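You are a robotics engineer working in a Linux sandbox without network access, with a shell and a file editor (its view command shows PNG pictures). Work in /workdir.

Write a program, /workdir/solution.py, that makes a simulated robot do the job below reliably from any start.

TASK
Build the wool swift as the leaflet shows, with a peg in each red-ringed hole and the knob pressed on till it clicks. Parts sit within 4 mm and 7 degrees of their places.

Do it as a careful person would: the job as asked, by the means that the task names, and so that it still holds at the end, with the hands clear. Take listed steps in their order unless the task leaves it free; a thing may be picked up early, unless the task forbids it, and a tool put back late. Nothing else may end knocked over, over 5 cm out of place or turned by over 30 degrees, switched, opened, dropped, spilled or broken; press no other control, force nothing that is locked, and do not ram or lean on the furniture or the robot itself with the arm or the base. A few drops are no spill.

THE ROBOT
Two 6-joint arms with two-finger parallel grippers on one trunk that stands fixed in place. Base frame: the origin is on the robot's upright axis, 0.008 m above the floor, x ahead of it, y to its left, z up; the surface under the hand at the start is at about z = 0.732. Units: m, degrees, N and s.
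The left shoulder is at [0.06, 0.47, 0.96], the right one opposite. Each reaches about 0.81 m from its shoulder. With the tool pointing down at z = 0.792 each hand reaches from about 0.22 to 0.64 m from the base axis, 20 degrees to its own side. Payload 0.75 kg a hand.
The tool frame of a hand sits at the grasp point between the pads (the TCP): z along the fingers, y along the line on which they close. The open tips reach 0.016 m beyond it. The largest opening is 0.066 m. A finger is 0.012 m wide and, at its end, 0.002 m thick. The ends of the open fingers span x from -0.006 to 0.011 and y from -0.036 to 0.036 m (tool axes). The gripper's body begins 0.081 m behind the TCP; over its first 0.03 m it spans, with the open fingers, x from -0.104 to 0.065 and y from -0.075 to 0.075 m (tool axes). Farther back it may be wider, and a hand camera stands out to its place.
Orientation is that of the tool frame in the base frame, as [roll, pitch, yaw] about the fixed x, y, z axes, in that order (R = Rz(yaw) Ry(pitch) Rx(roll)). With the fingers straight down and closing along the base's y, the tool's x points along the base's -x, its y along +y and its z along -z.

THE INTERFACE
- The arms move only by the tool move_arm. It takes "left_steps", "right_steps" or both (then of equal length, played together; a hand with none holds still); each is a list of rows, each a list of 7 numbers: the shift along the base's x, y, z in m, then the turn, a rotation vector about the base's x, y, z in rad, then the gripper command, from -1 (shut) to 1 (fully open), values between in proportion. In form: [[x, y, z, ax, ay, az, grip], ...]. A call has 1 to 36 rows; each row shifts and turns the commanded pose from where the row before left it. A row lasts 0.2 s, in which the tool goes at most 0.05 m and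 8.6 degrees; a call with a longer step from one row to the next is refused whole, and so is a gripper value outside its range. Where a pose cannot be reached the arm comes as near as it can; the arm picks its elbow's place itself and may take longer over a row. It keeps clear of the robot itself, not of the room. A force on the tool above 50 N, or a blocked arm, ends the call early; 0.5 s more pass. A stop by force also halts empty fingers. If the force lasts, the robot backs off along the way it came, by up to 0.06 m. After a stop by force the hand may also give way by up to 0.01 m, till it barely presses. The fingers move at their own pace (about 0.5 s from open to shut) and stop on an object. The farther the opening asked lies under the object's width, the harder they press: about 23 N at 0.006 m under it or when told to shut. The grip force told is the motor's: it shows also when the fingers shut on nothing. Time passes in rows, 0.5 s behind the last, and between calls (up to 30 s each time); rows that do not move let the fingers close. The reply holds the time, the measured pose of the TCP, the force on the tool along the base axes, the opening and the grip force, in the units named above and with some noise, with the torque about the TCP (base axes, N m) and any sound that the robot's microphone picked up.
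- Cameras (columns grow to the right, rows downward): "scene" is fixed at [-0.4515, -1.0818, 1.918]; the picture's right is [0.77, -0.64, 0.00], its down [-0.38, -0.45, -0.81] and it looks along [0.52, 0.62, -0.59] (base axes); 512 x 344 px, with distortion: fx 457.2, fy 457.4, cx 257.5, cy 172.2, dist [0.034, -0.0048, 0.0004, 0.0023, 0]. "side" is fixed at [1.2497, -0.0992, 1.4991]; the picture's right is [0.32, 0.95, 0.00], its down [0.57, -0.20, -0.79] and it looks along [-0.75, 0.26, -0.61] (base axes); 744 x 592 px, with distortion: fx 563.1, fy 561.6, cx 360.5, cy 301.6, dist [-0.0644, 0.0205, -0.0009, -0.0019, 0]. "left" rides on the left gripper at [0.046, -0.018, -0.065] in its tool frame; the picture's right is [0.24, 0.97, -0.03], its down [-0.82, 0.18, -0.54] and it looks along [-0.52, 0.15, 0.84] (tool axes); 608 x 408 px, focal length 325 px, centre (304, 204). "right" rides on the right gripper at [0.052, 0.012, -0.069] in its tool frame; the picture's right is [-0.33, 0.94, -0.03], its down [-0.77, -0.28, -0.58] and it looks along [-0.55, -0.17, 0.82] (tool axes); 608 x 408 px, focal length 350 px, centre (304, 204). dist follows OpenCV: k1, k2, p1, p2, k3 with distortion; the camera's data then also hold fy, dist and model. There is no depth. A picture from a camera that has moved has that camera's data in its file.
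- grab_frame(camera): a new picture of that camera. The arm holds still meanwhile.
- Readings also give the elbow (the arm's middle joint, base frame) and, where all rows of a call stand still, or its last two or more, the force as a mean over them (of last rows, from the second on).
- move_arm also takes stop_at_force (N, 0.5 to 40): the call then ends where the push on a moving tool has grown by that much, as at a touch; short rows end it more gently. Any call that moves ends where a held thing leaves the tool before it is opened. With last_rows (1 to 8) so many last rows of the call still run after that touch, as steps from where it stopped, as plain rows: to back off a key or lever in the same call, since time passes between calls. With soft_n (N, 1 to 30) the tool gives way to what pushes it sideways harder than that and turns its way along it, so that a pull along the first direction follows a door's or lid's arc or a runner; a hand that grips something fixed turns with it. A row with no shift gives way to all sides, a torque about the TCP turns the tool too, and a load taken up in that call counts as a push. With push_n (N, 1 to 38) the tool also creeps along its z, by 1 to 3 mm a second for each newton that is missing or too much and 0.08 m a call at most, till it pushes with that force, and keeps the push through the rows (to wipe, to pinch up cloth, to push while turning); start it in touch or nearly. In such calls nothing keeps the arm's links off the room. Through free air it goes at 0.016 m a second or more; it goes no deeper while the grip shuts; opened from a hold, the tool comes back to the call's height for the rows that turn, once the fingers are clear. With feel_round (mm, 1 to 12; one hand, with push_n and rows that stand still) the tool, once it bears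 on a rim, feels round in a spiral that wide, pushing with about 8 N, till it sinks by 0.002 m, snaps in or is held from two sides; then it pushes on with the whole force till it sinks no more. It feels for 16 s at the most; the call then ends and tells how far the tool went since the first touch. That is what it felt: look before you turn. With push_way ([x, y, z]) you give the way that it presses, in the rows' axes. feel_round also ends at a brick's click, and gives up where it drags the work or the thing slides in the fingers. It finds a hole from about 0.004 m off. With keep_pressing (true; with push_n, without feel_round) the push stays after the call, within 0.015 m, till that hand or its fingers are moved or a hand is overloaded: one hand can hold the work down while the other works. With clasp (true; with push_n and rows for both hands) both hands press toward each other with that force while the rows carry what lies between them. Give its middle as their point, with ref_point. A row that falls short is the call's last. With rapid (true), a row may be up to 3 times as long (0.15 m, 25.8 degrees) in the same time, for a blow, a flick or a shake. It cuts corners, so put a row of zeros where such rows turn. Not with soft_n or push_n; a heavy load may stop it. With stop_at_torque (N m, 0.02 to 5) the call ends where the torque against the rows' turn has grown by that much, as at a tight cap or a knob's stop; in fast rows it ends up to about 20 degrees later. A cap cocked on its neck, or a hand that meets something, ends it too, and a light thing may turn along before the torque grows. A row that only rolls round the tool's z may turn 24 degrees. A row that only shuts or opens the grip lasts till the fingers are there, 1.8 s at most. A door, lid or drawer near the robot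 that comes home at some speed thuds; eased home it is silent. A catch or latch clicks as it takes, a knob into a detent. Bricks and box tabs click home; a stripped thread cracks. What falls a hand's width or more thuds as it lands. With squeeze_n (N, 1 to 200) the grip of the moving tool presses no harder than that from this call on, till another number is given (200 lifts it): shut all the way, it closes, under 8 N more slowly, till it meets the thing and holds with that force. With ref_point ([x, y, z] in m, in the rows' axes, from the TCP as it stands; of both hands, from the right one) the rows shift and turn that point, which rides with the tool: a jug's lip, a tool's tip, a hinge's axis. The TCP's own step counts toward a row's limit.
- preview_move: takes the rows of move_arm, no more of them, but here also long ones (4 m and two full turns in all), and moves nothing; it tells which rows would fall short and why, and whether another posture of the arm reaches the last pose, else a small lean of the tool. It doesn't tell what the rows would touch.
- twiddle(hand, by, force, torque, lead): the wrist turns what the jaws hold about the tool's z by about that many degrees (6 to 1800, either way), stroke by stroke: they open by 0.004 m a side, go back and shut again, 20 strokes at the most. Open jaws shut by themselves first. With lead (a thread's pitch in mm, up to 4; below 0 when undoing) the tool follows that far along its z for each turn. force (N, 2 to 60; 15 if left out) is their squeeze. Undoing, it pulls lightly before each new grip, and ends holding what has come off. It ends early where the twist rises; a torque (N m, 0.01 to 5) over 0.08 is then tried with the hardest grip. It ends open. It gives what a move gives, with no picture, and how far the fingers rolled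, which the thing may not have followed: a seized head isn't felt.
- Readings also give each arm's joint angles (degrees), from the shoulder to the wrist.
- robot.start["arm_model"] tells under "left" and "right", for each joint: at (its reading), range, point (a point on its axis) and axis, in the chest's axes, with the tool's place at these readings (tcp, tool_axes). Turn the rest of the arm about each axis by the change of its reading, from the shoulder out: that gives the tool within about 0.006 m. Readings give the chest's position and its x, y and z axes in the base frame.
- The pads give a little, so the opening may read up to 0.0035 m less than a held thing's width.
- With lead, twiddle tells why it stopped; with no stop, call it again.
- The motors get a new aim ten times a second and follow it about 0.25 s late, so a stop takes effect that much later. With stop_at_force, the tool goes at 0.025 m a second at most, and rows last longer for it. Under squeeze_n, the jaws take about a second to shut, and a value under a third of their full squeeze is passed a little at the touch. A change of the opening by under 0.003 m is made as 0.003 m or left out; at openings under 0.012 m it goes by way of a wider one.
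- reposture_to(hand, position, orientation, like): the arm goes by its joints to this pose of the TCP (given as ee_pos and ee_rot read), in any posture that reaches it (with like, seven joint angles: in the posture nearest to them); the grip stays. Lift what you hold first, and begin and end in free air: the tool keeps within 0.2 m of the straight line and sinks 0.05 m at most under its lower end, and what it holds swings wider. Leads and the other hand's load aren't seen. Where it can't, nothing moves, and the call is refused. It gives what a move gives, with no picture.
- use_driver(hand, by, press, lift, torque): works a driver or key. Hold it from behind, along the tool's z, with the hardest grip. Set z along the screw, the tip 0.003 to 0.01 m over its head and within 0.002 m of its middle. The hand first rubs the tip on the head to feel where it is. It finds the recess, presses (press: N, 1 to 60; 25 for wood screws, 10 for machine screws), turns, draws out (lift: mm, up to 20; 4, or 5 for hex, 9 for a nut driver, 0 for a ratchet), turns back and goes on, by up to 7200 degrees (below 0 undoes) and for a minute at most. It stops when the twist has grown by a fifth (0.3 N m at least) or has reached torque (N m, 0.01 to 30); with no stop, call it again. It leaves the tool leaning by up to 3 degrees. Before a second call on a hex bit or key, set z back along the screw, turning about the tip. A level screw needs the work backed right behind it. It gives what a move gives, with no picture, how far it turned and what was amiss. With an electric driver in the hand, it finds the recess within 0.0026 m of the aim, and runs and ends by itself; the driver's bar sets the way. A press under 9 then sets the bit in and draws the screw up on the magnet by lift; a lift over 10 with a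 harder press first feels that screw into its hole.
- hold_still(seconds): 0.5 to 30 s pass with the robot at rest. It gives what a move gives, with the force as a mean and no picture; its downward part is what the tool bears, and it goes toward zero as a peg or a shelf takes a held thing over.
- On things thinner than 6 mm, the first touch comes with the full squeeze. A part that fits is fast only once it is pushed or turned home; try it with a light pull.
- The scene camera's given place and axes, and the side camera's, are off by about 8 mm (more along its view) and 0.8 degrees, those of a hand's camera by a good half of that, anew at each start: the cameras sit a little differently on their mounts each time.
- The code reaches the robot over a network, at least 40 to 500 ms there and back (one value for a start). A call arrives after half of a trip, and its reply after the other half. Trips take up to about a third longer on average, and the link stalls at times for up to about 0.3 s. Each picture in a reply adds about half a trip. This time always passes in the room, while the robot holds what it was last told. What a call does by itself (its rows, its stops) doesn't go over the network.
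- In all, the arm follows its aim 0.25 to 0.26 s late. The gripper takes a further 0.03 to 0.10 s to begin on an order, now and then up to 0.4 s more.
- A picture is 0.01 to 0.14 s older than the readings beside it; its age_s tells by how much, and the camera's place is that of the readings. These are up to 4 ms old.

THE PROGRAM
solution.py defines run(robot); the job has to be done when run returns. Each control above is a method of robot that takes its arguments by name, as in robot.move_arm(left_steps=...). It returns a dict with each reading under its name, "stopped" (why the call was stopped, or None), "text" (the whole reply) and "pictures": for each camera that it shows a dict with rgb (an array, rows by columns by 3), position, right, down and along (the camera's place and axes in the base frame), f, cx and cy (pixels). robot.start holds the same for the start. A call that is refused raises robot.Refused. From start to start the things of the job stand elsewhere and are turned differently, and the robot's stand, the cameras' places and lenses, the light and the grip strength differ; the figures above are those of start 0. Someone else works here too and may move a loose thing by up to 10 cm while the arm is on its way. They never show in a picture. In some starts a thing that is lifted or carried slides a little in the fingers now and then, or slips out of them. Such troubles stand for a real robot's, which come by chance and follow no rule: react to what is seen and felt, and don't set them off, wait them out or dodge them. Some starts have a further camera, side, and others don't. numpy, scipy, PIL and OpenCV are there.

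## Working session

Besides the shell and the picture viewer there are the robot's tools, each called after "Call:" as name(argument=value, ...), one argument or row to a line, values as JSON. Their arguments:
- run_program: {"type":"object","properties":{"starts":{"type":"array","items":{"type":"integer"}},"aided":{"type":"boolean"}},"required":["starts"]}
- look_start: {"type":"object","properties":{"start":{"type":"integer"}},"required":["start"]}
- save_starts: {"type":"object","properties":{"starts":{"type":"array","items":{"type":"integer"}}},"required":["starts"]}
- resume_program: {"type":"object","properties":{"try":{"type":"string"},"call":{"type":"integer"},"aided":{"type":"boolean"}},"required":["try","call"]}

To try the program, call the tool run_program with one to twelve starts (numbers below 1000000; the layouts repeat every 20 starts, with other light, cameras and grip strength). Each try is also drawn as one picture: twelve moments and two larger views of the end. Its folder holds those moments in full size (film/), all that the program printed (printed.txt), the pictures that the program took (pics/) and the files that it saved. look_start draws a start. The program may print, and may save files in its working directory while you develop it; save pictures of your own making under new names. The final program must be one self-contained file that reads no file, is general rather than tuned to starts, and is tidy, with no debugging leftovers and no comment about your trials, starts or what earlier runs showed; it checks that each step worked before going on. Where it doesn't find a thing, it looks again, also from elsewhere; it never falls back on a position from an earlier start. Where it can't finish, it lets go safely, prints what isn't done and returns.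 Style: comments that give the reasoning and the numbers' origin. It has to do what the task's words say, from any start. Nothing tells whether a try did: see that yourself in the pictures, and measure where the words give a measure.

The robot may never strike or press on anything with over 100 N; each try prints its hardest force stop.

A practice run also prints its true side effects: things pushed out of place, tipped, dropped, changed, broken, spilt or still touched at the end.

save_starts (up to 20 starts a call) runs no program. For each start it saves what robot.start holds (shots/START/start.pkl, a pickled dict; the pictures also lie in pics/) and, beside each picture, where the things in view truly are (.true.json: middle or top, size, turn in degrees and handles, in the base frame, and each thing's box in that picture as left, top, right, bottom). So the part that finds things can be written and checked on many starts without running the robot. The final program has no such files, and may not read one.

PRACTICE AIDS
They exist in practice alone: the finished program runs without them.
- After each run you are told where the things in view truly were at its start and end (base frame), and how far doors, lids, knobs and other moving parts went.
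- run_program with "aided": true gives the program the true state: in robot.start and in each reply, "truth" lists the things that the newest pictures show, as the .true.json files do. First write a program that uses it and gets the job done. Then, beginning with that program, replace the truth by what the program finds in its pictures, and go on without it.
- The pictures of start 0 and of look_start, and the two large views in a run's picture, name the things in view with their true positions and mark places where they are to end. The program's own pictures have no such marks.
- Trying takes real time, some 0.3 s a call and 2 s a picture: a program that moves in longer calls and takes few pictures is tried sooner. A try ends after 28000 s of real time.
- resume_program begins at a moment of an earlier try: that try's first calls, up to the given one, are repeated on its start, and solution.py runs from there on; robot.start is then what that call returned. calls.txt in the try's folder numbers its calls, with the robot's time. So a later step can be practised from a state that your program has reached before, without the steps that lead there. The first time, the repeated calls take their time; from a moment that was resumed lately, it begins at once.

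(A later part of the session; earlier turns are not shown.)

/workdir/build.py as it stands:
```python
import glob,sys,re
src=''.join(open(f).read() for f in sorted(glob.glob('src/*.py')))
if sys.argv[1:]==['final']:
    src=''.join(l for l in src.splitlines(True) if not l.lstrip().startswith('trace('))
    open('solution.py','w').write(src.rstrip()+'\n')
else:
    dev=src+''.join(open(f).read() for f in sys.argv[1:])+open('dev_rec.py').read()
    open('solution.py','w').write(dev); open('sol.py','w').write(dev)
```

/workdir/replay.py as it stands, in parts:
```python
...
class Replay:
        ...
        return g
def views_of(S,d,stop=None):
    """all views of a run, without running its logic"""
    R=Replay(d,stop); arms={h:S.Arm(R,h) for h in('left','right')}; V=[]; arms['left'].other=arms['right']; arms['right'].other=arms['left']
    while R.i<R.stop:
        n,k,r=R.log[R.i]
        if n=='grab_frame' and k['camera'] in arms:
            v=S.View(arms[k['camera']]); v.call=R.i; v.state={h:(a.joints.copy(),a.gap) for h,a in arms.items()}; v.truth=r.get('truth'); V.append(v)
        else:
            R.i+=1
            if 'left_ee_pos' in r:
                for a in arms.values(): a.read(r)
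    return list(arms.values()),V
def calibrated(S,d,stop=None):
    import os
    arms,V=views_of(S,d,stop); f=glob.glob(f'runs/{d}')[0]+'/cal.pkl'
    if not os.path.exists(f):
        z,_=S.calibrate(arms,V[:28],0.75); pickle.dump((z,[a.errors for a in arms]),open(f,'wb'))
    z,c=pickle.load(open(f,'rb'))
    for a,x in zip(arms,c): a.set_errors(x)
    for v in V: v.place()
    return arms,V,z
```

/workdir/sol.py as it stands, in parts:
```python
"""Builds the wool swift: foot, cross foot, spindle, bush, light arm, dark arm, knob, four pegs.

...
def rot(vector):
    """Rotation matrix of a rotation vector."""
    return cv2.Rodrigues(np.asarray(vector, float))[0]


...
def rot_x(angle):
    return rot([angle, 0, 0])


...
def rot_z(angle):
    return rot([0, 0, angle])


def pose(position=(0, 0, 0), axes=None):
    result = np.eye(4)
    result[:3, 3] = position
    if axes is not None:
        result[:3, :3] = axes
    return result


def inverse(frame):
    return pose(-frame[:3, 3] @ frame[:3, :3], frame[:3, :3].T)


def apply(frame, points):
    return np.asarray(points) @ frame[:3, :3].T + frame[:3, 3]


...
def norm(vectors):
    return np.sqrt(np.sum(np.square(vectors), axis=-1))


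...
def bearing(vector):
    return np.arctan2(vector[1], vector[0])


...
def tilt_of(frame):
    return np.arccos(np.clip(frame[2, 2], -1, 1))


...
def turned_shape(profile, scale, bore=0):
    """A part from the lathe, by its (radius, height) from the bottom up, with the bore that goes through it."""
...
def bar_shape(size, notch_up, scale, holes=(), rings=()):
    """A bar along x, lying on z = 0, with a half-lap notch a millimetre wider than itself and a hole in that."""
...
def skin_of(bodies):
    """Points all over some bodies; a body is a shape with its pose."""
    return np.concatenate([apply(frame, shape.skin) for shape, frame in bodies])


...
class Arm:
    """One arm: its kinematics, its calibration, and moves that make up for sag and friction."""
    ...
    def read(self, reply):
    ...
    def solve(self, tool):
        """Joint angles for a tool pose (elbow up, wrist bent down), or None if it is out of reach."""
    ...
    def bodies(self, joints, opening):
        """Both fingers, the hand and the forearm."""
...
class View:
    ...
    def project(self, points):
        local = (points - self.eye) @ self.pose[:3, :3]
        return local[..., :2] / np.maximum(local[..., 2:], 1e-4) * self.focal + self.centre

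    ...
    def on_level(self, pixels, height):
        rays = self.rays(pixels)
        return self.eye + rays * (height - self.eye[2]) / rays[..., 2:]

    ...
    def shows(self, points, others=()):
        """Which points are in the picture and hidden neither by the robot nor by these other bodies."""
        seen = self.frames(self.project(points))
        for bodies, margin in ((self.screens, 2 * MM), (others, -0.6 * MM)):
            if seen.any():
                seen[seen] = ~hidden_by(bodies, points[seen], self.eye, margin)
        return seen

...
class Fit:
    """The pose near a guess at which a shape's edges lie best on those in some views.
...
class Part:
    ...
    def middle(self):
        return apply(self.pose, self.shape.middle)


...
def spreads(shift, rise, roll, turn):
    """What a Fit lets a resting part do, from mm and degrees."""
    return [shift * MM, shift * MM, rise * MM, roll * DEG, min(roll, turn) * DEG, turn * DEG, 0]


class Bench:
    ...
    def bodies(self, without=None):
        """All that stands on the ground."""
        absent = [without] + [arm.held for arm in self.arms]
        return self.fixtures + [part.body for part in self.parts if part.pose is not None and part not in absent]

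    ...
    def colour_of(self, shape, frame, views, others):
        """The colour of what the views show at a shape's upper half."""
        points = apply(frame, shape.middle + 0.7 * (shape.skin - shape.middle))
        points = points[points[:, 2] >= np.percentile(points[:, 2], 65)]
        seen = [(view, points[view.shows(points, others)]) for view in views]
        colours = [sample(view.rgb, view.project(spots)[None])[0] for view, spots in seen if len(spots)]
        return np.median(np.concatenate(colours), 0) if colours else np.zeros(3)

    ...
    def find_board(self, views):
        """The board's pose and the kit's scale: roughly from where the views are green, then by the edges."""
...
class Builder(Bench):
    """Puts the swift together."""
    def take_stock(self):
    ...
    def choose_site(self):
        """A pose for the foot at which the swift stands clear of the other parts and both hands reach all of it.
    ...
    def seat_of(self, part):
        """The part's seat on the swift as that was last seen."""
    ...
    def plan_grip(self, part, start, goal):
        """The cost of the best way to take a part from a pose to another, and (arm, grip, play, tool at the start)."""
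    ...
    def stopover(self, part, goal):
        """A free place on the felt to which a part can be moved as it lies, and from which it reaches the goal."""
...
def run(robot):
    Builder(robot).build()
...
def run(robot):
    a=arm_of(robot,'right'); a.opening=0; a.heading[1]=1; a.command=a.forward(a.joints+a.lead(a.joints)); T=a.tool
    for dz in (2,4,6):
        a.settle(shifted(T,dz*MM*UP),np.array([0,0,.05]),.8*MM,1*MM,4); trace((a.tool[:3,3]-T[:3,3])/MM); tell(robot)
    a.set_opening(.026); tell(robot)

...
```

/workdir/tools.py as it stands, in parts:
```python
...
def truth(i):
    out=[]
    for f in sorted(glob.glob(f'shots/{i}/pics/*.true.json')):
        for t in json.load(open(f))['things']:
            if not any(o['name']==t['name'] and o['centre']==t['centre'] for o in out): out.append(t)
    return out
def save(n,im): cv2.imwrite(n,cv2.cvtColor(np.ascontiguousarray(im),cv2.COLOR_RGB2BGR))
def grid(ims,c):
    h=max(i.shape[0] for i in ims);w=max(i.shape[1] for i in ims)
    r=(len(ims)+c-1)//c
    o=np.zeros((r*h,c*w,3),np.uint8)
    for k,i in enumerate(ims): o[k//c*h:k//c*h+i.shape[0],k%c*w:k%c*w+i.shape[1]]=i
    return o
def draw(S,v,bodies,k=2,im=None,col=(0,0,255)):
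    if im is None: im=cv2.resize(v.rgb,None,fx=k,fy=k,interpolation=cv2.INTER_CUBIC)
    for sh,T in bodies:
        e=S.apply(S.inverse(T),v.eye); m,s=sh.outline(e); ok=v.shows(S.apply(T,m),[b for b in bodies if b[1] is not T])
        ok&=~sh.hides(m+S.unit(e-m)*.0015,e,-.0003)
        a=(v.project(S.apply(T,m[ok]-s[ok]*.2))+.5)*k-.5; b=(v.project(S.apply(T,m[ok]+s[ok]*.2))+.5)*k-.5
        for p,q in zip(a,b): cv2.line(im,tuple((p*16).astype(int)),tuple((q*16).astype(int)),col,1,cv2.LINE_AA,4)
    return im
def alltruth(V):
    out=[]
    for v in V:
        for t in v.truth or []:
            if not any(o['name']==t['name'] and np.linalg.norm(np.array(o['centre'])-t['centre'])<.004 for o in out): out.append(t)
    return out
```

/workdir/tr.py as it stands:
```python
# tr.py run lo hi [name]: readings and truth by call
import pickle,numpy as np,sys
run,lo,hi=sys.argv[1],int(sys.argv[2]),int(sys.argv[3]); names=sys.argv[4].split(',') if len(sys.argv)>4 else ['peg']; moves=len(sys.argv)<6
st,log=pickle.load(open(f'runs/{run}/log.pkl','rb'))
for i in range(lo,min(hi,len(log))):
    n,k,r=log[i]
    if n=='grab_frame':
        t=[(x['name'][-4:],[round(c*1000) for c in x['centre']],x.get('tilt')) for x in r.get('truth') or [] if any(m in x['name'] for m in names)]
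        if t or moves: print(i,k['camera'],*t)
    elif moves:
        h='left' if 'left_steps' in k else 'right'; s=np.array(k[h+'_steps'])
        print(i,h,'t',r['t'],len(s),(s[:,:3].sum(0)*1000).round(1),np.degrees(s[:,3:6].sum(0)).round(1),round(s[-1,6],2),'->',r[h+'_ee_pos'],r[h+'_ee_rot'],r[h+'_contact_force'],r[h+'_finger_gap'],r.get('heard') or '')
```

View /workdir/v/a.png

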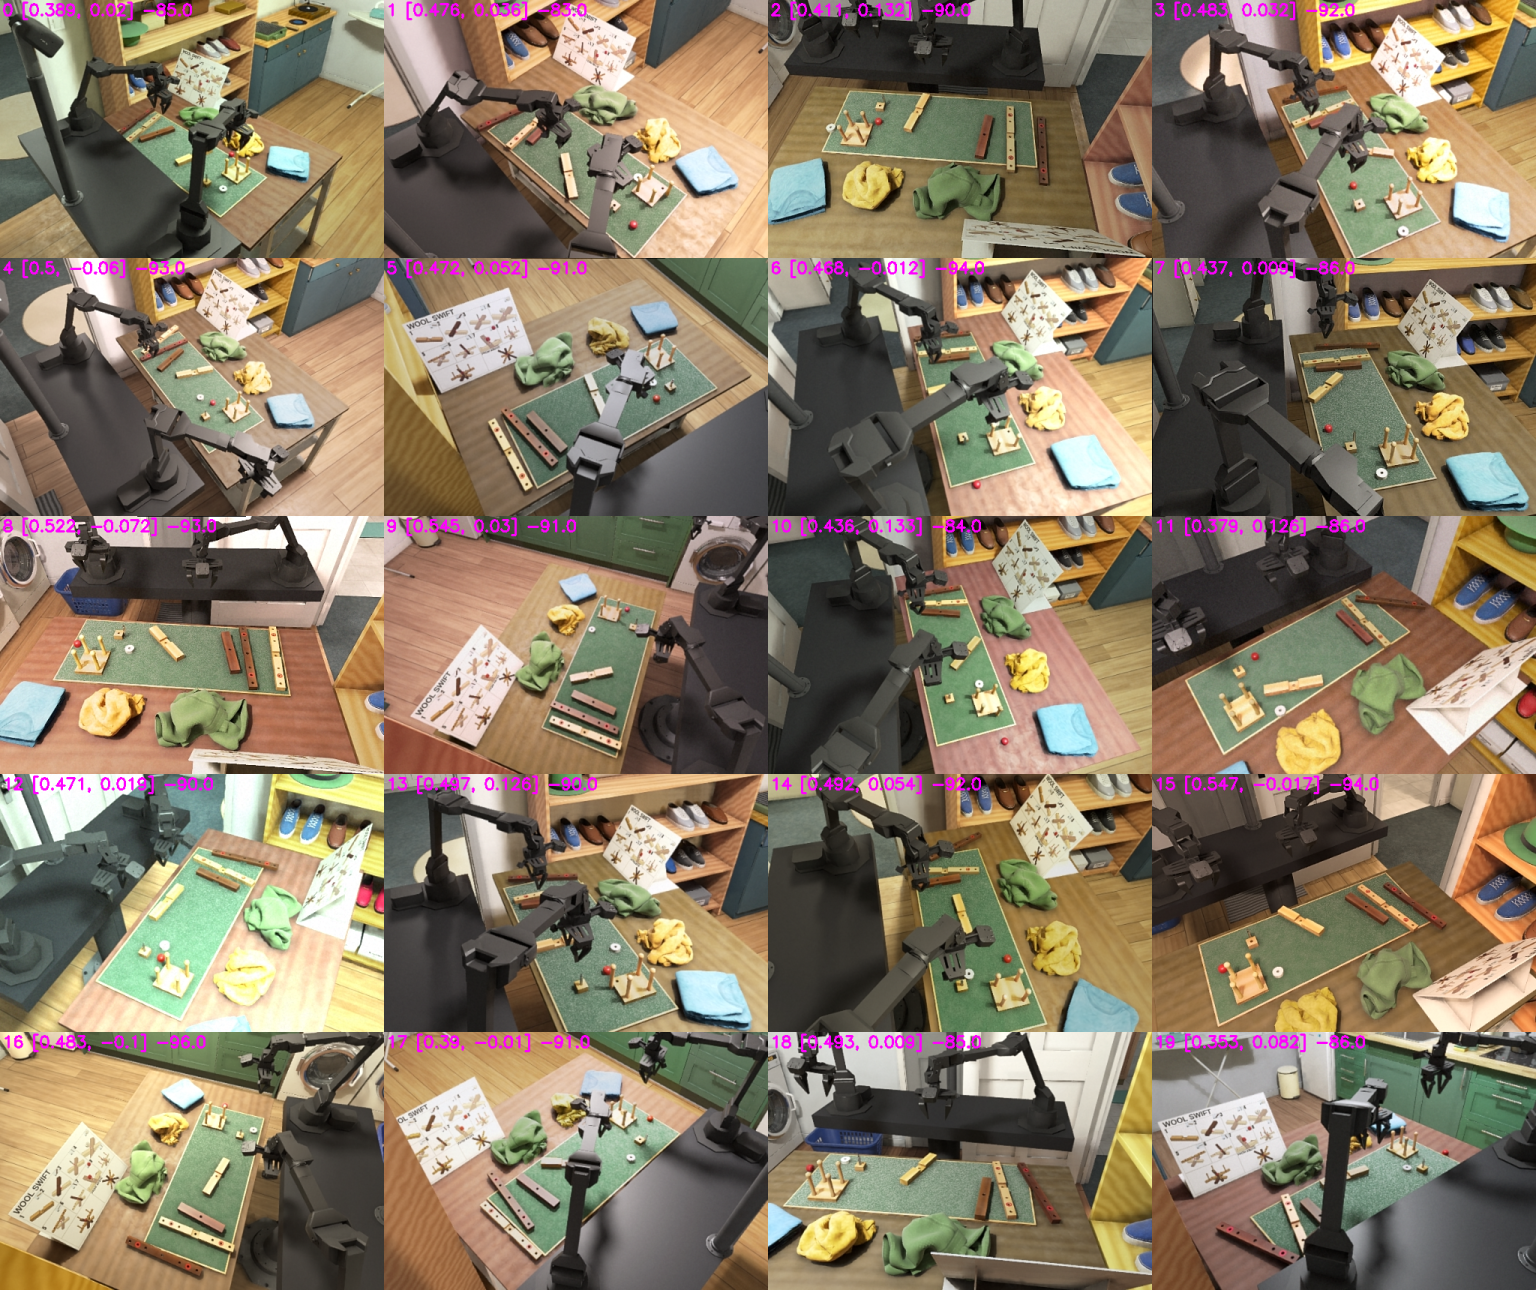

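```bash
cd /workdir && export OMP_NUM_THREADS=1; python tr.py 010_start25 627 634 none | cut -c1-200; python - <<'E'
import pickle,numpy as np, sol as S
from replay import *
R=Replay('010_start25'); a=S.Arm(R,'left'); log=R.log
a.read(log[629][2]); T=a.read_pose.copy(); print((a.joints/S.DEG).round())
for i,row in enumerate(log[631][1]['left_steps']):
    T=S.pose(T[:3,3]+row[:3],S.rot(row[3:6])@T[:3,:3]); q=a.solve(T); print(i+1,T[:3,3].round(3),None if q is None else (q/S.DEG).round())
print(log[631][2]['stopped'])
big=[]
for run in('010_start25','010_start0','008_start0'):
    log=Replay(run).log
    for i,(n,k,r) in enumerate(log):
        if n=='move_arm':
            h='left' if 'left_steps' in k else 'right'; big.append((round(np.linalg.norm(r[h+'_contact_force'])),r[h+'_joint angles'][3],run,i))
for lo in range(20,110,10): print(lo,max([b for b in big if lo<=b[1]<lo+10],default=None))
E
```

```text
627 left
628 left t 1106.4 24 [ 43.9 320.7  17.6] [-55.1  29.7 -16. ] 1.0 -> [0.3387, 0.631, 0.8901] [-138.8, 5.9, 161.9] [-6.6, -8.2, -0.2] 0.066 
629 left
630 left t 1110.0 20 [ 267.4 -199.5   10.4] [66.2  4.1 76.4] 1.0 -> [0.4697, 0.5752, 0.8763] [178.9, -19.1, -146.0] [-28.7, -11.5, 9.4] 0.066 
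631 left t 1113.3 11 [ 105.4 -289.8   23.7] [ 21.7 -23.7  16.9] 1.0 -> [0.5647, 0.3017, 0.9023] [178.1, 11.2, -134.6] [-12.4, 5.8, -1.6] 0.066 
632 left
633 right t 1117.8 15 [-30.5 120.6  91.8] [ -1.8 -38.2 -18. ] 1.0 -> [0.4375, 0.0067, 0.9776] [-143.2, 16.6, -71.9] [2.0, 3.5, 4.6] 0.0658 Traceback (most recent call last):
  File "<stdin>", line 4, in <module>
  File "/workdir/sol.py", line 344, in read
    axes = Rotation.from_euler("xyz", reply[self.name + "_ee_rot"], degrees=True).as_matrix()
                                      ~~~~~^^^^^^^^^^^^^^^^^^^^^^^
KeyError: 'left_ee_rot'
```

```bash
cd /workdir && export OMP_NUM_THREADS=1; python - <<'E'
import pickle,numpy as np, sol as S
from replay import *
from tools import *
for run,b,cs in(('010_start25',([.472,.052,.75],-1),(626,628,630)),('010_start0',([.389,.02,.74],5),(630,632,634,643,644,645))):
    R=Replay(run); a=S.Arm(R,'left'); log=R.log; B=S.inverse(S.pose(b[0],S.rot_z(b[1]*S.DEG)))
    for c in cs:
        a.read(log[c][2]); out=[]
        for bd in a.bodies(a.joints,.066)[2:]:
            p=S.apply(B,S.skin_of([bd])); out.append(p[p[:,1].argmax()])
        print(run,c,out,log[c][2]['left_contact_force'],(a.joints/S.DEG).round())
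    if run[-1]=='5':
        T=a.read_pose.copy()
        for i,row in enumerate(log[631][1]['left_steps']):
            T=S.pose(T[:3,3]+row[:3],S.rot(row[3:6])@T[:3,:3]); q=a.solve(T); print(i+1,T[:3,3].round(3),None if q is None else (q/S.DEG).round())
        print(log[631][2]['text'][-400:]); print(log[630][2]['text'][-200:])
E
python show.py 010_start25 c625-632
```

```text
010_start25 626 [array([-0.205,  0.331,  0.212]), array([-0.399,  0.449,  0.511])] [5.1, -6.1, -1.4] [ 51.  -6. 141. -38.  42.  97.]
010_start25 628 [array([-0.14 ,  0.77 ,  0.289]), array([-0.133,  0.749,  0.318])] [-6.6, -8.2, -0.2] [-44.  24. 101.  22.  91. -71.]
010_start25 630 [array([0.109, 0.637, 0.239]), array([0.045, 0.6  , 0.347])] [-28.7, -11.5, 9.4] [-17.  32.  81.   5.  86.  16.]
1 [0.488 0.56  0.877] [-13.  33.  78.   3.  85.  21.]
2 [0.502 0.541 0.878] [-10.  34.  77.   2.  84.  27.]
3 [0.518 0.516 0.879] [-6. 35. 74.  0. 84. 33.]
4 [0.534 0.486 0.881] [-1. 36. 72. -2. 83. 40.]
5 [0.549 0.451 0.884] [ 4. 37. 69. -4. 82. 48.]
6 [0.56  0.413 0.887] [ 9. 38. 66. -6. 81. 56.]
7 [0.569 0.376 0.89 ] [13. 39. 64. -7. 81. 63.]
8 [0.573 0.342 0.894] [17. 40. 61. -9. 80. 69.]
9 [0.575 0.313 0.897] [ 21.  41.  59. -10.  80.  75.]
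10 [0.575 0.285 0.9  ] [ 24.  42.  58. -12.  79.  80.]
11 [0.575 0.285 0.9  ] [ 24.  42.  58. -12.  79.  80.]
: [3.5, 1.5, 0.1]
right_torque: [-0.07, 0.12, 0.09]
right_finger_gap: 0.0658
right_finger_force: 0.0
right_joint angles: [30.4, 40.5, 0.0, 69.1, 32.6, 71.0, -94.4]
right_elbow: [0.267, -0.3492, 1.1498]
left joints allow a turn about the tool's z of: [240.0, -100.0]
chest position: [0.0, -0.0, 0.96]
chest axes: [[1.0, 0.0, 0.0], [0.0, 1.0, 0.0], [0.0, 0.0, 1.0]]
stops so far: 1, the hardest at 60 N
]]
stops so far: 1, the hardest at 60 N
stopped in row 12 (left hand): the force on the tool passed its limit at 60 N (the readings are from after the stop); the commanded pose is now the measured oneTraceback (most recent call last):
  File "<stdin>", line 7, in <module>
  File "/workdir/sol.py", line 344, in read
    axes = Rotation.from_euler("xyz", reply[self.name + "_ee_rot"], degrees=True).as_matrix()
                                      ~~~~~^^^^^^^^^^^^^^^^^^^^^^^
KeyError: 'left_ee_rot'
```

```bash
cd /workdir && export OMP_NUM_THREADS=1; python - <<'E'
import pickle,numpy as np, sol as S
from replay import *
from tools import *
for run,b,cs in(('010_start0',([.389,.02,.74],5),(632,634,643,644,645)),):
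    R=Replay(run); a=S.Arm(R,'left'); log=R.log; B=S.inverse(S.pose(b[0],S.rot_z(b[1]*S.DEG)))
    for c in cs:
        a.read(log[c][2]); out=[]
        for bd in a.bodies(a.joints,.066)[2:]:
            p=S.apply(B,S.skin_of([bd])); out.append(p[p[:,1].argmax()])
        print(run,c,out,log[c][2]['left_contact_force'],(a.joints/S.DEG).round())
big=[]
for run in('010_start25','010_start0','008_start0'):
    log=Replay(run).log
    for i,(n,k,r) in enumerate(log[:628]):
        if n=='move_arm':
            h='left' if 'left_steps' in k else 'right'; big.append((round(np.linalg.norm(r[h+'_contact_force'])),r[h+'_joint angles'][3],run,i))
for lo in range(20,110,10): print(lo,max([b for b in big if lo<=b[1]<lo+10],default=None))
log=Replay('010_start25').log
print([(x['name'],x['centre'],x.get('top_z')) for x in log[632][2]['truth']])
E
ls runs/010_start25/film
```

```text
010_start0 632 [array([0.085, 0.776, 0.257]), array([0.065, 0.759, 0.275])] [-7.9, -2.0, 1.6] [-38.  30. 101.  -3.  93. -78.]
010_start0 634 [array([0.046, 0.767, 0.184]), array([0.064, 0.748, 0.284])] [5.0, 2.7, 0.8] [-37.  28. 103.  -5.  90. -73.]
010_start0 643 [array([0.046, 0.769, 0.221]), array([0.063, 0.748, 0.323])] [-2.5, -1.8, -7.6] [-37.  24. 101.  -6.  97. -74.]
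010_start0 644 [array([0.027, 0.743, 0.265]), array([0.059, 0.71 , 0.349])] [-8.2, -4.9, -0.7] [-33.  18. 106.  -7.  94. -56.]
010_start0 645 [array([0.027, 0.744, 0.264]), array([0.058, 0.712, 0.349])] [-7.9, -4.8, -0.8] [-34.  18. 106.  -7.  94. -57.]
20 None
30 (30, 35.8, '010_start25', 421)
40 (23, 47.6, '010_start25', 466)
50 (29, 53.6, '010_start25', 401)
60 (22, 67.3, '008_start0', 128)
70 (16, 78.1, '010_start25', 119)
80 (39, 85.9, '008_start0', 333)
90 (14, 93.3, '010_start25', 451)
100 (12, 101.3, '010_start25', 614)
[('swift foot', [0.442, 0.069, 0.765], None), ('cross foot', [0.441, 0.069, 0.765], None), ('steel spindle', [0.441, 0.069, 0.79], None), ('nylon bush', [0.441, 0.069, 0.784], None), ('swift arm', [0.441, 0.068, 0.801], None), ('swift arm', [0.44, 0.068, 0.801], None), ('skein peg', [0.402, 0.168, 0.85], None), ('skein peg', [0.34, 0.03, 0.849], None), ('skein peg', [0.489, 0.102, 0.818], None), ('skein peg', [0.479, -0.032, 0.85], None), ('red knob', [0.44, 0.068, 0.824], None), ('green work board', [0.472, 0.052, 0.759], None), ('green shorts', [0.78, 0.171, 0.776], 0.839), ('yellow long-sleeved top', [0.771, -0.126, 0.773], 0.844), ('folded blue top', [0.754, -0.391, 0.781], 0.795), ('swift leaflet', [0.971, 0.418, 0.877], None)]
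00_0s.png
01_38s.png
02_79s.png
03_148s.png
04_213s.png
05_305s.png
06_377s.png
07_519s.png
08_713s.png
09_880s.png
10_1038s.png
11_1173s.png
```

View /workdir/v/a.png

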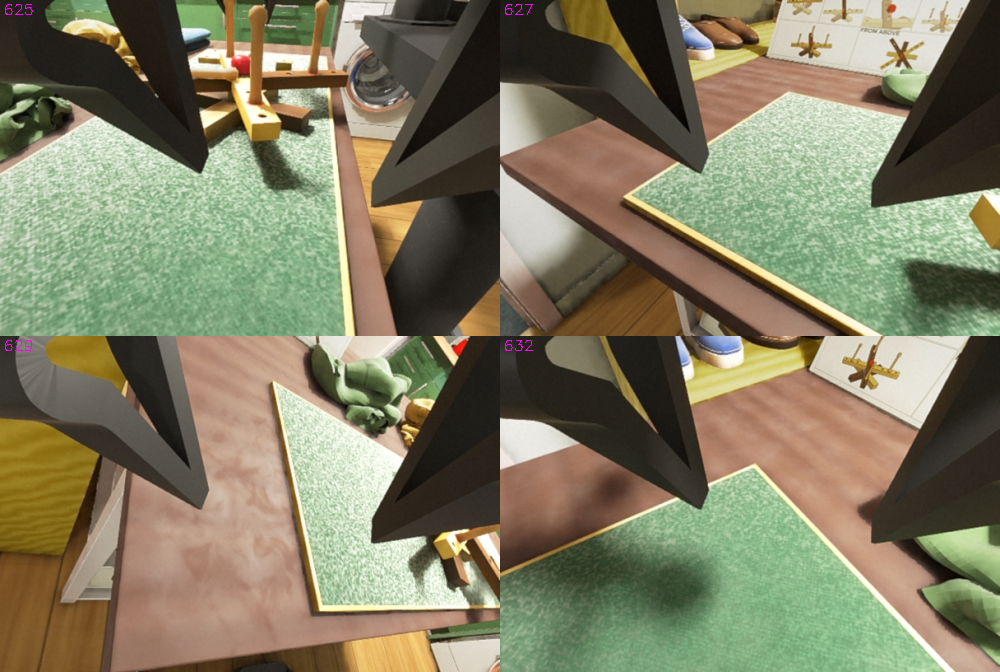

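```bash
cd /workdir && export OMP_NUM_THREADS=1; python build.py; python - <<'E'
import pickle,numpy as np, sol as S
from replay import *
from tools import *
arms,V,z=calibrated(S,'010_start25'); v=[v for v in V if v.call==630][0]
B=S.inverse(S.pose([.472,.052,.75],S.rot_z(-1*S.DEG)))
f=lambda x,y,h:S.apply(B,v.on_level(np.array([607-x*608/500,407-(y-336)*408/336]),h))
print('shelf foot',f(62,555,-.008),'table corner',f(113,668,z-.01),f(128,400,z-.01),f(345,652,z-.01))
E
```

```text
[0] calibration 45 99 13 1588 [0.216 0.441]
[0] calibration 45 154 54 3133 [0.177 0.37 ]
[0] calibration 25 154 54 3114 [0.175 0.366]
[0] calibration 5 154 54 3113 [0.175 0.364]
shelf foot [ 0.12   0.605 -0.758] table corner [-0.185  0.594 -0.007] [ 0.034  0.605 -0.007] [-0.198  0.375 -0.007]
```

```bash
cd /workdir && export OMP_NUM_THREADS=1; cat > f5.py <<'E'
# offline take_stock vs truth (+ plans with -p); prints only what is notable
import sol as S, numpy as np, sys, time, io
from replay import *
from tools import *
plans='-p' in sys.argv
for run in [a for a in sys.argv[1:] if a[0]!='-']:
    t0=time.time(); S._OUT=open(f'v/f5_{run}.txt','w')
    arms,V,z=calibrated(S,run,62); V=V[:28]; T=alltruth(V)
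    B=S.Builder(Replay(run)); B.arms=arms; B.level=z
    def sv(): B.find_board(V); return V
    B.survey=sv; B.seek=lambda p,*a:None; out=[]
    try: B.take_stock()
    except Exception as e: out.append(repr(e))
    sup={l.split('found ')[1].split(' [')[0]:l.split('support ')[1].split()[:2] for l in open(f'v/f5_{run}.txt') if 'found' in l}
    for p in B.parts:
        key={'foot':'swift foot','light arm':'arm','dark arm':'arm'}.get(p.name,p.name.split()[0] if 'peg' in p.name else p.name)
        C=[t for t in T if key in t['name']]
        if p.pose is None: out.append(f'MISSING {p.name} {[(t["centre"],t["tilt"]) for t in C]}'); continue
        t=min(C,key=lambda t:np.linalg.norm(p.middle-t['centre'])); d=(p.middle-t['centre'])*1e3; tl=S.tilt_of(p.pose)/S.DEG
        if np.linalg.norm(d)>13 or min(abs(tl-t['tilt']),abs(180-tl-t['tilt']) if p.name=='bush' else 99)>5: out.append(f'WRONG {p.name} {p.middle.round(3)} {tl:.0f} {sup[p.name]} true {t["centre"]} {t["tilt"]}')
        elif sum(map(float,sup[p.name]))<.62: out.append(f'weak {p.name} {sup[p.name]}')
    out.append('t %.0f'%(time.time()-t0))
    if plans and all(p.pose is not None for p in B.parts):
        t0=time.time(); B.site=B.choose_site(); pl_=[]
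        for p in B.parts:
            seat=B.seat_of(p); c,pl=B.plan_grip(p,p.pose,seat.pose)
            if not pl:
                try: pl_.append(f'{p.name} via {B.stopover(p,seat.pose)[:2,3].round(2)}')
                except S.Setback as e: pl_.append(str(e))
            else: pl_.append(f'{pl[0].name[0]}{c:.1f}')
            p.pose=seat.pose; p.mounted=True
        out.append(f'site {B.site[:2,3].round(3)} {S.bearing(B.site[:3,0])/S.DEG:.0f} {" ".join(pl_)} t {time.time()-t0:.0f}')
    print(run,'|',' | '.join(out),flush=True)
E
(python f5.py -p 005_start23 005_start29 005_start25 > o1 2>&1 &  python f5.py -p 005_start36 005_start37 005_start38 > o2 2>&1; wait); cat o1 o2; python - <<'E'
from tools import *
import numpy as np
for i in range(20):
    T=truth(i); b=[t for t in T if 'board' in t['name']][0]; a=np.radians(b['yaw']+90); R=np.array([[np.cos(a),np.sin(a)],[-np.sin(a),np.cos(a)]])
    z=b['foot_top_z'][0]
    print(i,[(t['name'].split()[-1],*(R@(np.array(t['centre'][:2])-b['centre'][:2])*1e3).round().astype(int).tolist(),round((t['foot_top_z'][0]-z)*1e3),t['tilt']) for t in T if t.get('tilt',0)>2 and t['name'].split()[-1] in('arm','foot','knob','bush','peg','spindle') or t['name'].endswith('spindle') and t['foot_top_z'][0]-z<.012 and 0])
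E
```

```text
005_start23 | TypeError("'NoneType' object is not subscriptable") | WRONG spindle [0.229 0.634 0.766] 4 ['0.364', '0.134'] true [0.379, -0.213, 0.777] 0 | MISSING light arm [([0.488, 0.319, 0.753], 0), ([0.508, 0.469, 0.751], 13)] | t 27
005_start29 | t 27 | site [0.48 0.  ] 50 foot via [0.43 0.1 ] l1.2 r0.4 no grip takes the bush to its seat l1.8 l1.4 r1.1 r4.5 r1.1 r0.3 r1.5 t 9
005_start25 | t 25 | site [0.51 0.02] 50 foot via [0.36 0.11] l1.6 r0.8 r2.8 l1.3 l1.5 r1.0 r2.5 r0.2 r0.4 r2.7 t 3
005_start36 | WRONG spindle [ 0.392 -0.352  0.779] 1 ['0.416', '0.214'] true [0.386, -0.334, 0.785] 0 | MISSING bush [([0.32, -0.388, 0.76], 0)] | weak light arm ['0.3', '-0.003'] | WRONG dark arm [ 0.316 -0.022  0.747] 19 ['0.507', '0.291'] true [0.5, 0.216, 0.762] 0 | MISSING knob [([0.492, -0.54, 0.755], 0)] | WRONG peg 3 [ 0.581 -0.384  0.797] 0 ['0.547', '0.454'] true [0.572, -0.378, 0.805] 0 | WRONG peg 4 [ 0.514 -0.484  0.793] 0 ['0.287', '0.042'] true [0.489, -0.436, 0.805] 0 | t 30
005_start37 | MISSING knob [([0.364, -0.409, 0.771], 0)] | WRONG peg 4 [ 0.433 -0.318  0.804] 3 ['0.529', '0.333'] true [0.43, -0.284, 0.814] 0 | t 26
Traceback (most recent call last):
  File "/workdir/f5.py", line 24, in <module>
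    t0=time.time(); B.site=B.choose_site(); pl_=[]
                           ~~~~~~~~~~~~~^^
  File "/workdir/sol.py", line 1431, in choose_site
    cost, site = cheapest(options, crowding)
                 ~~~~~~~~^^^^^^^^^^^^^^^^^^^
  File "/workdir/sol.py", line 1098, in cheapest
    cost += further_cost(option)
            ~~~~~~~~~~~~^^^^^^^^
  File "/workdir/sol.py", line 1416, in crowding
    feet = np.concatenate([apply(frame, self.foot.shape.skin[::3]) for frame in crossed])
                                        ^^^^^^^^^
AttributeError: 'Builder' object has no attribute 'foot'
0 []
1 []
2 []
3 [('arm', 10, 439, 0, 13)]
4 []
5 []
6 []
7 [('arm', 82, 418, 0, 10)]
8 []
9 []
10 []
11 [('arm', 0, 454, 0, 3)]
12 []
13 []
14 [('arm', 61, 448, 0, 5)]
15 []
16 [('arm', 79, 435, 0, 26)]
17 []
18 [('arm', 3, 442, 0, 7), ('knob', -50, -446, -6, 90)]
19 [('arm', 48, 454, 0, 5)]
```

```bash
cd /workdir && export OMP_NUM_THREADS=1; python - <<'E'
s=open('replay.py').read()
s=s.replace("    while R.i<R.stop:\n","    while R.i<R.stop and len(V)<most:\n").replace("def views_of(S,d,stop=None):","def views_of(S,d,stop=None,most=999):").replace("def calibrated(S,d,stop=None):","def calibrated(S,d,stop=None,most=999):").replace("views_of(S,d,stop);","views_of(S,d,stop,most);")
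open('replay.py','w').write(s)
E
sed -i 's/calibrated(S,run,62)/calibrated(S,run,most=28)/' f5.py
(python f5.py -p 005_start23 005_start29 005_start25 > o1 2>&1 &  python f5.py -p 005_start36 005_start37 005_start38 > o2 2>&1; wait); cat o1 o2; grep -h -e spindle v/f5_005_start{23,37}.txt; grep -h arm v/f5_005_start36.txt; grep -h knob v/f5_005_start3[78].txt
```

```text
005_start23 | WRONG spindle [0.615 0.352 0.74 ] 90 ['0.407', '0.011'] true [0.379, -0.213, 0.777] 0 | t 40 | site [0.42 0.06] 20 l1.1 l3.5 no grip takes the spindle to its seat r2.0 l0.6 l1.1 r0.9 r4.1 r0.3 r0.4 r0.4 t 5
005_start29 | t 45 | site [0.48 0.02] 50 foot via [0.43 0.1 ] l1.1 r0.6 no grip takes the bush to its seat l1.4 l1.2 r1.0 r6.3 r0.9 r0.2 r2.1 t 9
005_start25 | t 42 | site [0.45 0.06] 70 l0.6 l1.5 r0.7 r2.6 l0.6 l1.0 r1.0 r3.9 r0.3 r0.3 r3.8 t 4
005_start36 | weak foot ['0.472', '0.02'] | weak light arm ['0.295', '-0.003'] | WRONG dark arm [0.326 0.06  0.748] 20 ['0.478', '0.257'] true [0.5, 0.216, 0.762] 0 | t 47 | site [0.465 0.   ] 40 r0.7 l1.2 r0.5 r2.0 l1.0 no grip takes the dark arm to its seat r0.8 r1.6 r0.2 r0.2 r1.1 t 8
005_start37 | MISSING spindle [([0.29, -0.268, 0.793], 0)] | t 39
005_start38 | WRONG knob [ 0.463 -0.448  0.754] 5 ['0.508', '0.191'] true [0.468, -0.443, 0.753] 90 | t 43 | site [0.405 0.   ] 50 r0.7 l1.1 r0.5 r1.6 l0.6 l1.1 r0.7 r1.0 r1.2 r0.2 r0.5 t 4
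[0]    candidate spindle [0.223 0.543 0.744] score 0.33 support 0.187 -0.009 tilt 2.495 [150. 139. 128.] True
[0]    candidate spindle [0.224 0.559 0.744] score 0.325 support 0.191 0.033 tilt 0.28 [150.  137.  121.5] True
[0]    candidate spindle [0.226 0.577 0.744] score 0.323 support 0.274 0.125 tilt 2.24 [154. 141. 122.] True
[0]    candidate spindle [0.229 0.618 0.744] score 0.317 support 0.355 0.137 tilt 1.797 [160.5 144.  123.5] True
[0]    candidate spindle [0.512 0.341 0.749] score 0.239 support 0.373 0.024 tilt 89.847 [62. 58. 34.] False
[0]    candidate spindle [0.644 0.354 0.749] score 0.227 support 0.322 0.001 tilt 88.899 [66.5 66.  40. ] True
[0]    candidate spindle [0.467 0.338 0.749] score 0.213 support 0.342 0.06 tilt 90.131 [58. 57. 33.] False
[0]    candidate spindle [0.389 0.33  0.749] score 0.192 support 0.306 0.102 tilt 92.649 [54.  54.  34.5] True
[0]    candidate spindle [ 0.495 -0.29   0.749] score 0.191 support 0.232 -0.039 tilt 92.901 [75. 71. 42.] False
[0]    candidate spindle [0.224 0.558 0.734] score 0.322 support 0.232 0.067 tilt 4.769 [146.5 136.5 124. ] True
[0]    candidate spindle [0.226 0.576 0.734] score 0.31 support 0.229 0.076 tilt 0.937 [153.5 141.  124. ] True
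[0]    candidate spindle [ 0.52  -0.32   0.734] score 0.306 support 0.237 0.018 tilt 3.645 [254. 254. 253.] True
[0]    candidate spindle [0.227 0.597 0.734] score 0.303 support 0.297 0.094 tilt 4.6 [159.  144.5 126. ] True
[0]    candidate spindle [ 0.301 -0.389  0.739] score 0.242 support 0.258 0.066 tilt 88.111 [234.5 230.5 212. ] True
[0]    candidate spindle [0.328 0.397 0.739] score 0.236 support 0.241 0.023 tilt 88.014 [229. 233. 196.] True
[0]    candidate spindle [0.324 0.459 0.739] score 0.229 support 0.262 -0.008 tilt 89.65 [210. 212. 190.] True
[0]    candidate spindle [0.353 0.471 0.739] score 0.22 support 0.181 0.025 tilt 89.959 [86. 73. 59.] True
[0]    candidate spindle [0.583 0.349 0.739] score 0.217 support 0.407 0.011 tilt 89.997 [67. 67. 41.] True
[0]    candidate spindle [0.469 0.339 0.739] score 0.214 support 0.367 0.061 tilt 88.797 [55. 51. 30.] False
[0]    candidate spindle [0.583 0.35  0.739] score 0.214 support 0.246 -0.004 tilt 90.262 [62. 60. 35.] False
[0] found spindle [0.615 0.352 0.74 ] support 0.407 0.011 tilt 89.997
[0]    candidate spindle [0.18  0.562 0.758] score 0.306 support 0.308 0.081 tilt 2.083 [0. 0. 0.] False
[0]    candidate spindle [0.227 0.424 0.763] score 0.239 support 0.254 -0.009 tilt 90.129 [205.  148.   54.5] False
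[0]    candidate spindle [0.306 0.426 0.763] score 0.23 support 0.215 0.002 tilt 89.7 [206. 151.  58.] False
[0]    candidate spindle [0.291 0.426 0.763] score 0.227 support 0.212 -0.002 tilt 88.693 [208. 154.  60.] False
[0]    candidate spindle [ 0.412 -0.331  0.763] score 0.219 support 0.305 0.057 tilt 89.095 [66.5 61.5 31.5] False
[0]    candidate spindle [0.364 0.016 0.763] score 0.206 support 0.193 0.001 tilt 88.65 [44. 46. 24.] False
[0]    candidate spindle [0.18  0.549 0.748] score 0.274 support 0.202 0.022 tilt 5.964 [96. 96. 77.] True
[0]    candidate spindle [0.551 0.59  0.753] score 0.2 support 0.224 -0.069 tilt 92.915 [245. 235. 156.] True
[0]    candidate spindle [0.186 0.59  0.753] score 0.199 support 0.232 -0.022 tilt 89.95 [119.5 134.  124. ] True
[0]    candidate spindle [ 0.187 -0.478  0.753] score 0.198 support 0.286 0.047 tilt 89.555 [177. 145. 102.] False
[0]    candidate spindle [0.395 0.233 0.753] score 0.197 support 0.215 0.087 tilt 89.801 [131.5 153.  121. ] True
[0]    candidate spindle [ 0.218 -0.429  0.753] score 0.192 support 0.233 -0.012 tilt 88.022 [164.5 193.  152. ] True
[0]    candidate dark arm [0.509 0.213 0.751] score 0.301 support 0.478 0.257 tilt 0.181 [220. 213. 191.] True
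[0]    candidate dark arm [0.475 0.218 0.751] score 0.236 support 0.352 0.08 tilt 0.259 [219. 213. 190.] True
[0]    candidate dark arm [0.544 0.207 0.751] score 0.23 support 0.349 0.111 tilt 0.348 [221. 215. 196.] True
[0]    candidate dark arm [0.58  0.203 0.751] score 0.207 support 0.302 0.034 tilt 0.309 [221. 215. 195.] True
[0]    candidate dark arm [0.439 0.224 0.751] score 0.205 support 0.343 0.053 tilt 0.27 [218. 208. 184.] True
[0]    candidate dark arm [0.457 0.221 0.751] score 0.172 support 0.297 -0.005 tilt 0.414 [219. 211. 188.] True
[0]    candidate dark arm [0.365 0.236 0.751] score 0.166 support 0.279 -0.003 tilt 0.293 [214. 198. 165.] True
[0]    candidate dark arm [0.329 0.242 0.751] score 0.161 support 0.289 -0.014 tilt 0.333 [160. 139. 129.] True
[0]    candidate dark arm [0.509 0.212 0.742] score 0.172 support 0.476 0.236 tilt 0.139 [220. 213. 191.] True
[0]    candidate dark arm [0.328 0.059 0.742] score 0.133 support 0.295 -0.003 tilt 19.922 [172. 135. 116.] True
[0]    candidate dark arm [0.323 0.02  0.742] score 0.132 support 0.282 -0.025 tilt 8.321 [171. 134. 116.] True
[0]    candidate dark arm [ 0.32  -0.025  0.742] score 0.131 support 0.29 -0.018 tilt 19.433 [171.  134.  116.5] True
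[0]    candidate dark arm [0.365 0.233 0.742] score 0.129 support 0.278 -0.005 tilt 0.267 [215. 199. 166.] True
[0]    candidate dark arm [ 0.308 -0.1    0.742] score 0.129 support 0.153 -0.02 tilt 0.865 [166. 129. 112.] True
[0]    candidate dark arm [ 0.317 -0.051  0.742] score 0.128 support 0.284 -0.016 tilt 19.314 [169. 133. 116.] True
[0]    candidate dark arm [0.437 0.222 0.742] score 0.128 support 0.343 0.052 tilt 0.25 [218. 209. 185.] True
[0] found dark arm [0.51  0.213 0.76 ] support 0.478 0.257 tilt 0.181
[0] found light arm [0.326 0.06  0.748] support 0.295 -0.003 tilt 19.922
[0] rings light arm 113 [-16, 34, -15, -17, 68, -17]
[0] rings dark arm 150 [16, 14, 16, 15, 14, 15]
[0]    candidate knob [ 0.369 -0.407  0.758] score 0.561 support 0.621 0.483 tilt 0.611 [254. 160. 122.] True
[0]    candidate knob [ 0.429 -0.291  0.758] score 0.339 support 0.161 -0.023 tilt 0.813 [235. 243. 222.] False
[0]    candidate knob [ 0.365 -0.397  0.773] score 0.438 support 0.373 0.147 tilt 91.535 [253.  140.  101.5] True
[0]    candidate knob [ 0.286 -0.148  0.773] score 0.361 support 0.184 -0.053 tilt 90.904 [232. 242. 237.] False
[0]    candidate knob [0.252 0.439 0.773] score 0.331 support 0.188 -0.03 tilt 90.498 [238. 236. 164.] False
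[0]    candidate knob [0.429 0.442 0.773] score 0.308 support 0.187 -0.015 tilt 90.12 [243. 245. 227.] False
[0]    candidate knob [0.35  0.441 0.773] score 0.301 support 0.169 -0.029 tilt 89.834 [242. 244. 202.] False
[0]    candidate knob [ 0.37  -0.408  0.748] score 0.445 support 0.625 0.504 tilt 0.649 [253. 160. 121.] True
[0]    candidate knob [0.649 0.304 0.748] score 0.332 support 0.158 0.042 tilt 7.15 [193. 169. 129.] False
[0]    candidate knob [ 0.168 -0.572  0.748] score 0.303 support 0.157 0.105 tilt 1.88 [0. 0. 0.] False
[0]    candidate knob [ 0.168 -0.585  0.748] score 0.293 support 0.199 0.133 tilt 2.251 [0. 0. 0.] False
[0]    candidate knob [ 0.37  -0.416  0.763] score 0.348 support 0.454 0.357 tilt 88.593 [250. 102.  59.] True
[0] found knob [ 0.369 -0.407  0.77 ] support 0.625 0.504 tilt 0.649
[0]    candidate knob [ 0.463 -0.447  0.748] score 0.353 support 0.503 0.186 tilt 4.197 [254. 147. 124.] True
[0]    candidate knob [ 0.628 -0.331  0.748] score 0.264 support 0.16 -0.019 tilt 3.784 [248.  240.  226.5] False
[0]    candidate knob [ 0.553 -0.28   0.763] score 0.332 support 0.236 -0.069 tilt 89.907 [253. 248. 233.] False
[0]    candidate knob [ 0.463 -0.448  0.739] score 0.448 support 0.508 0.191 tilt 4.972 [254.  145.5 123. ] True
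[0]    candidate knob [ 0.631 -0.331  0.739] score 0.278 support 0.429 0.269 tilt 3.489 [0. 0. 0.] False
[0]    candidate knob [ 0.459 -0.44   0.753] score 0.371 support 0.46 0.319 tilt 93.097 [253. 130. 104.] True
[0]    candidate knob [0.462 0.322 0.753] score 0.285 support 0.276 0.089 tilt 89.927 [0. 0. 0.] False
[0]    candidate knob [0.324 0.394 0.753] score 0.262 support 0.314 0.086 tilt 89.705 [64. 54. 41.] False
[0] found knob [ 0.463 -0.448  0.754] support 0.508 0.191 tilt 4.972
```

```bash
cd /workdir && export OMP_NUM_THREADS=1; cat > f6.py <<'E'
# f6.py run:name ... fit from truth on survey views, show best 6 views
import sol as S, numpy as np, sys
from replay import *
from tools import *
ims=[]
for a in sys.argv[1:]:
    run,name=a.split(':'); S._OUT=open('/dev/null','w')
    arms,V,z=calibrated(S,run,most=28); T=alltruth(V); B=S.Builder(Replay(run)); B.arms=arms; B.level=z; B.find_board(V); s=B.scale
    b=[t for t in T if 'board' in t['name']][0]; G=B.board@S.inverse(S.pose([*b['centre'][:2],b['foot_top_z'][0]+.01*s],S.rot_z((b['yaw']+90)*S.DEG)))
    t=max([t for t in T if name in t['name']],key=lambda t:t['tilt'])
    sh={'swift foot':lambda:S.bar_shape(S.FOOT,True,s),'arm':lambda:S.bar_shape(S.ARM,False,s,S.PEG_HOLES),'spindle':lambda:S.turned_shape(S.SPINDLE,s)}[name]()
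    best=None
    for sg in (1,-1):
        P=G@S.pose(t['centre'],S.rot_z(t['yaw']*S.DEG)@S.rot_x(sg*t['tilt']*S.DEG)); f=S.Fit(sh,P@S.pose(-sh.middle),P,S.spreads(3,3,6,2),V,B.fixtures)
        if best is None or f.support>best.support: best=f
    f=best; print(a,'scale',s,b['size'][0]/.88,f.support,f.all_round,f.state,S.apply(S.inverse(B.board),f.pose[:3,3])/s,B.colour_of(sh,f.pose,V,B.fixtures))
    c=S.apply(f.pose,sh.middle); W=sorted([v for v in V if v.shows(c[None])[0]],key=lambda v:np.linalg.norm(v.eye-c)); print(len(W),[round(np.linalg.norm(v.eye-c),2) for v in W])
    for v in (W+W)[:5]:
        k=3 if name=='spindle' else 1; im=draw(S,v,[(sh,f.pose)],k); ims.append(cv2.getRectSubPix(im,(300,280),tuple(v.project(c)*k))[::-1,::-1])
save('v/a.png',grid(ims,5))
E
python f6.py '005_start36:swift foot' 005_start36:arm 005_start23:spindle 005_start37:spindle
```

```text
005_start36:swift foot scale 0.9671076701761174 0.9534090909090909 0.5479767336953155 0.37481913299861874 [-1.87   0.399 -0.147 -0.064  0.051 -0.069  0.   ] [-0.027  0.024 -0.001] [233. 224. 201.]
15 [np.float64(0.24), np.float64(0.26), np.float64(0.27), np.float64(0.28), np.float64(0.28), np.float64(0.28), np.float64(0.32), np.float64(0.33), np.float64(0.35), np.float64(0.38), np.float64(0.4), np.float64(0.44), np.float64(0.44), np.float64(0.46), np.float64(0.51)]
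005_start36:arm scale 0.9671076701761174 0.9534090909090909 0.3625031918487683 0.26177093894057724 [-1.162 -0.839 -0.592 -0.154  0.01   0.315  0.   ] [ 0.078  0.439 -0.003] [171. 111.  76.]
7 [np.float64(0.32), np.float64(0.34), np.float64(0.43), np.float64(0.48), np.float64(0.48), np.float64(0.5), np.float64(0.56)]
005_start23:spindle scale 0.9675370040640652 0.9681818181818181 0.41552720794915965 0.3159309403119328 [0.607 0.285 0.017 0.018 0.104 0.021 0.   ] [-0.101 -0.257 -0.   ] [134. 139. 117.]
6 [np.float64(0.25), np.float64(0.32), np.float64(0.32), np.float64(0.32), np.float64(0.34), np.float64(0.37)]
005_start37:spindle scale 0.9773489278271796 0.9784090909090909 0.49886019236575707 0.29232802415788284 [-0.22   0.215 -0.061 -0.036 -0.033 -0.016  0.   ] [-0.099 -0.266  0.   ] [162.5 168.  139. ]
5 [np.float64(0.26), np.float64(0.3), np.float64(0.35), np.float64(0.39), np.float64(0.61)]
```

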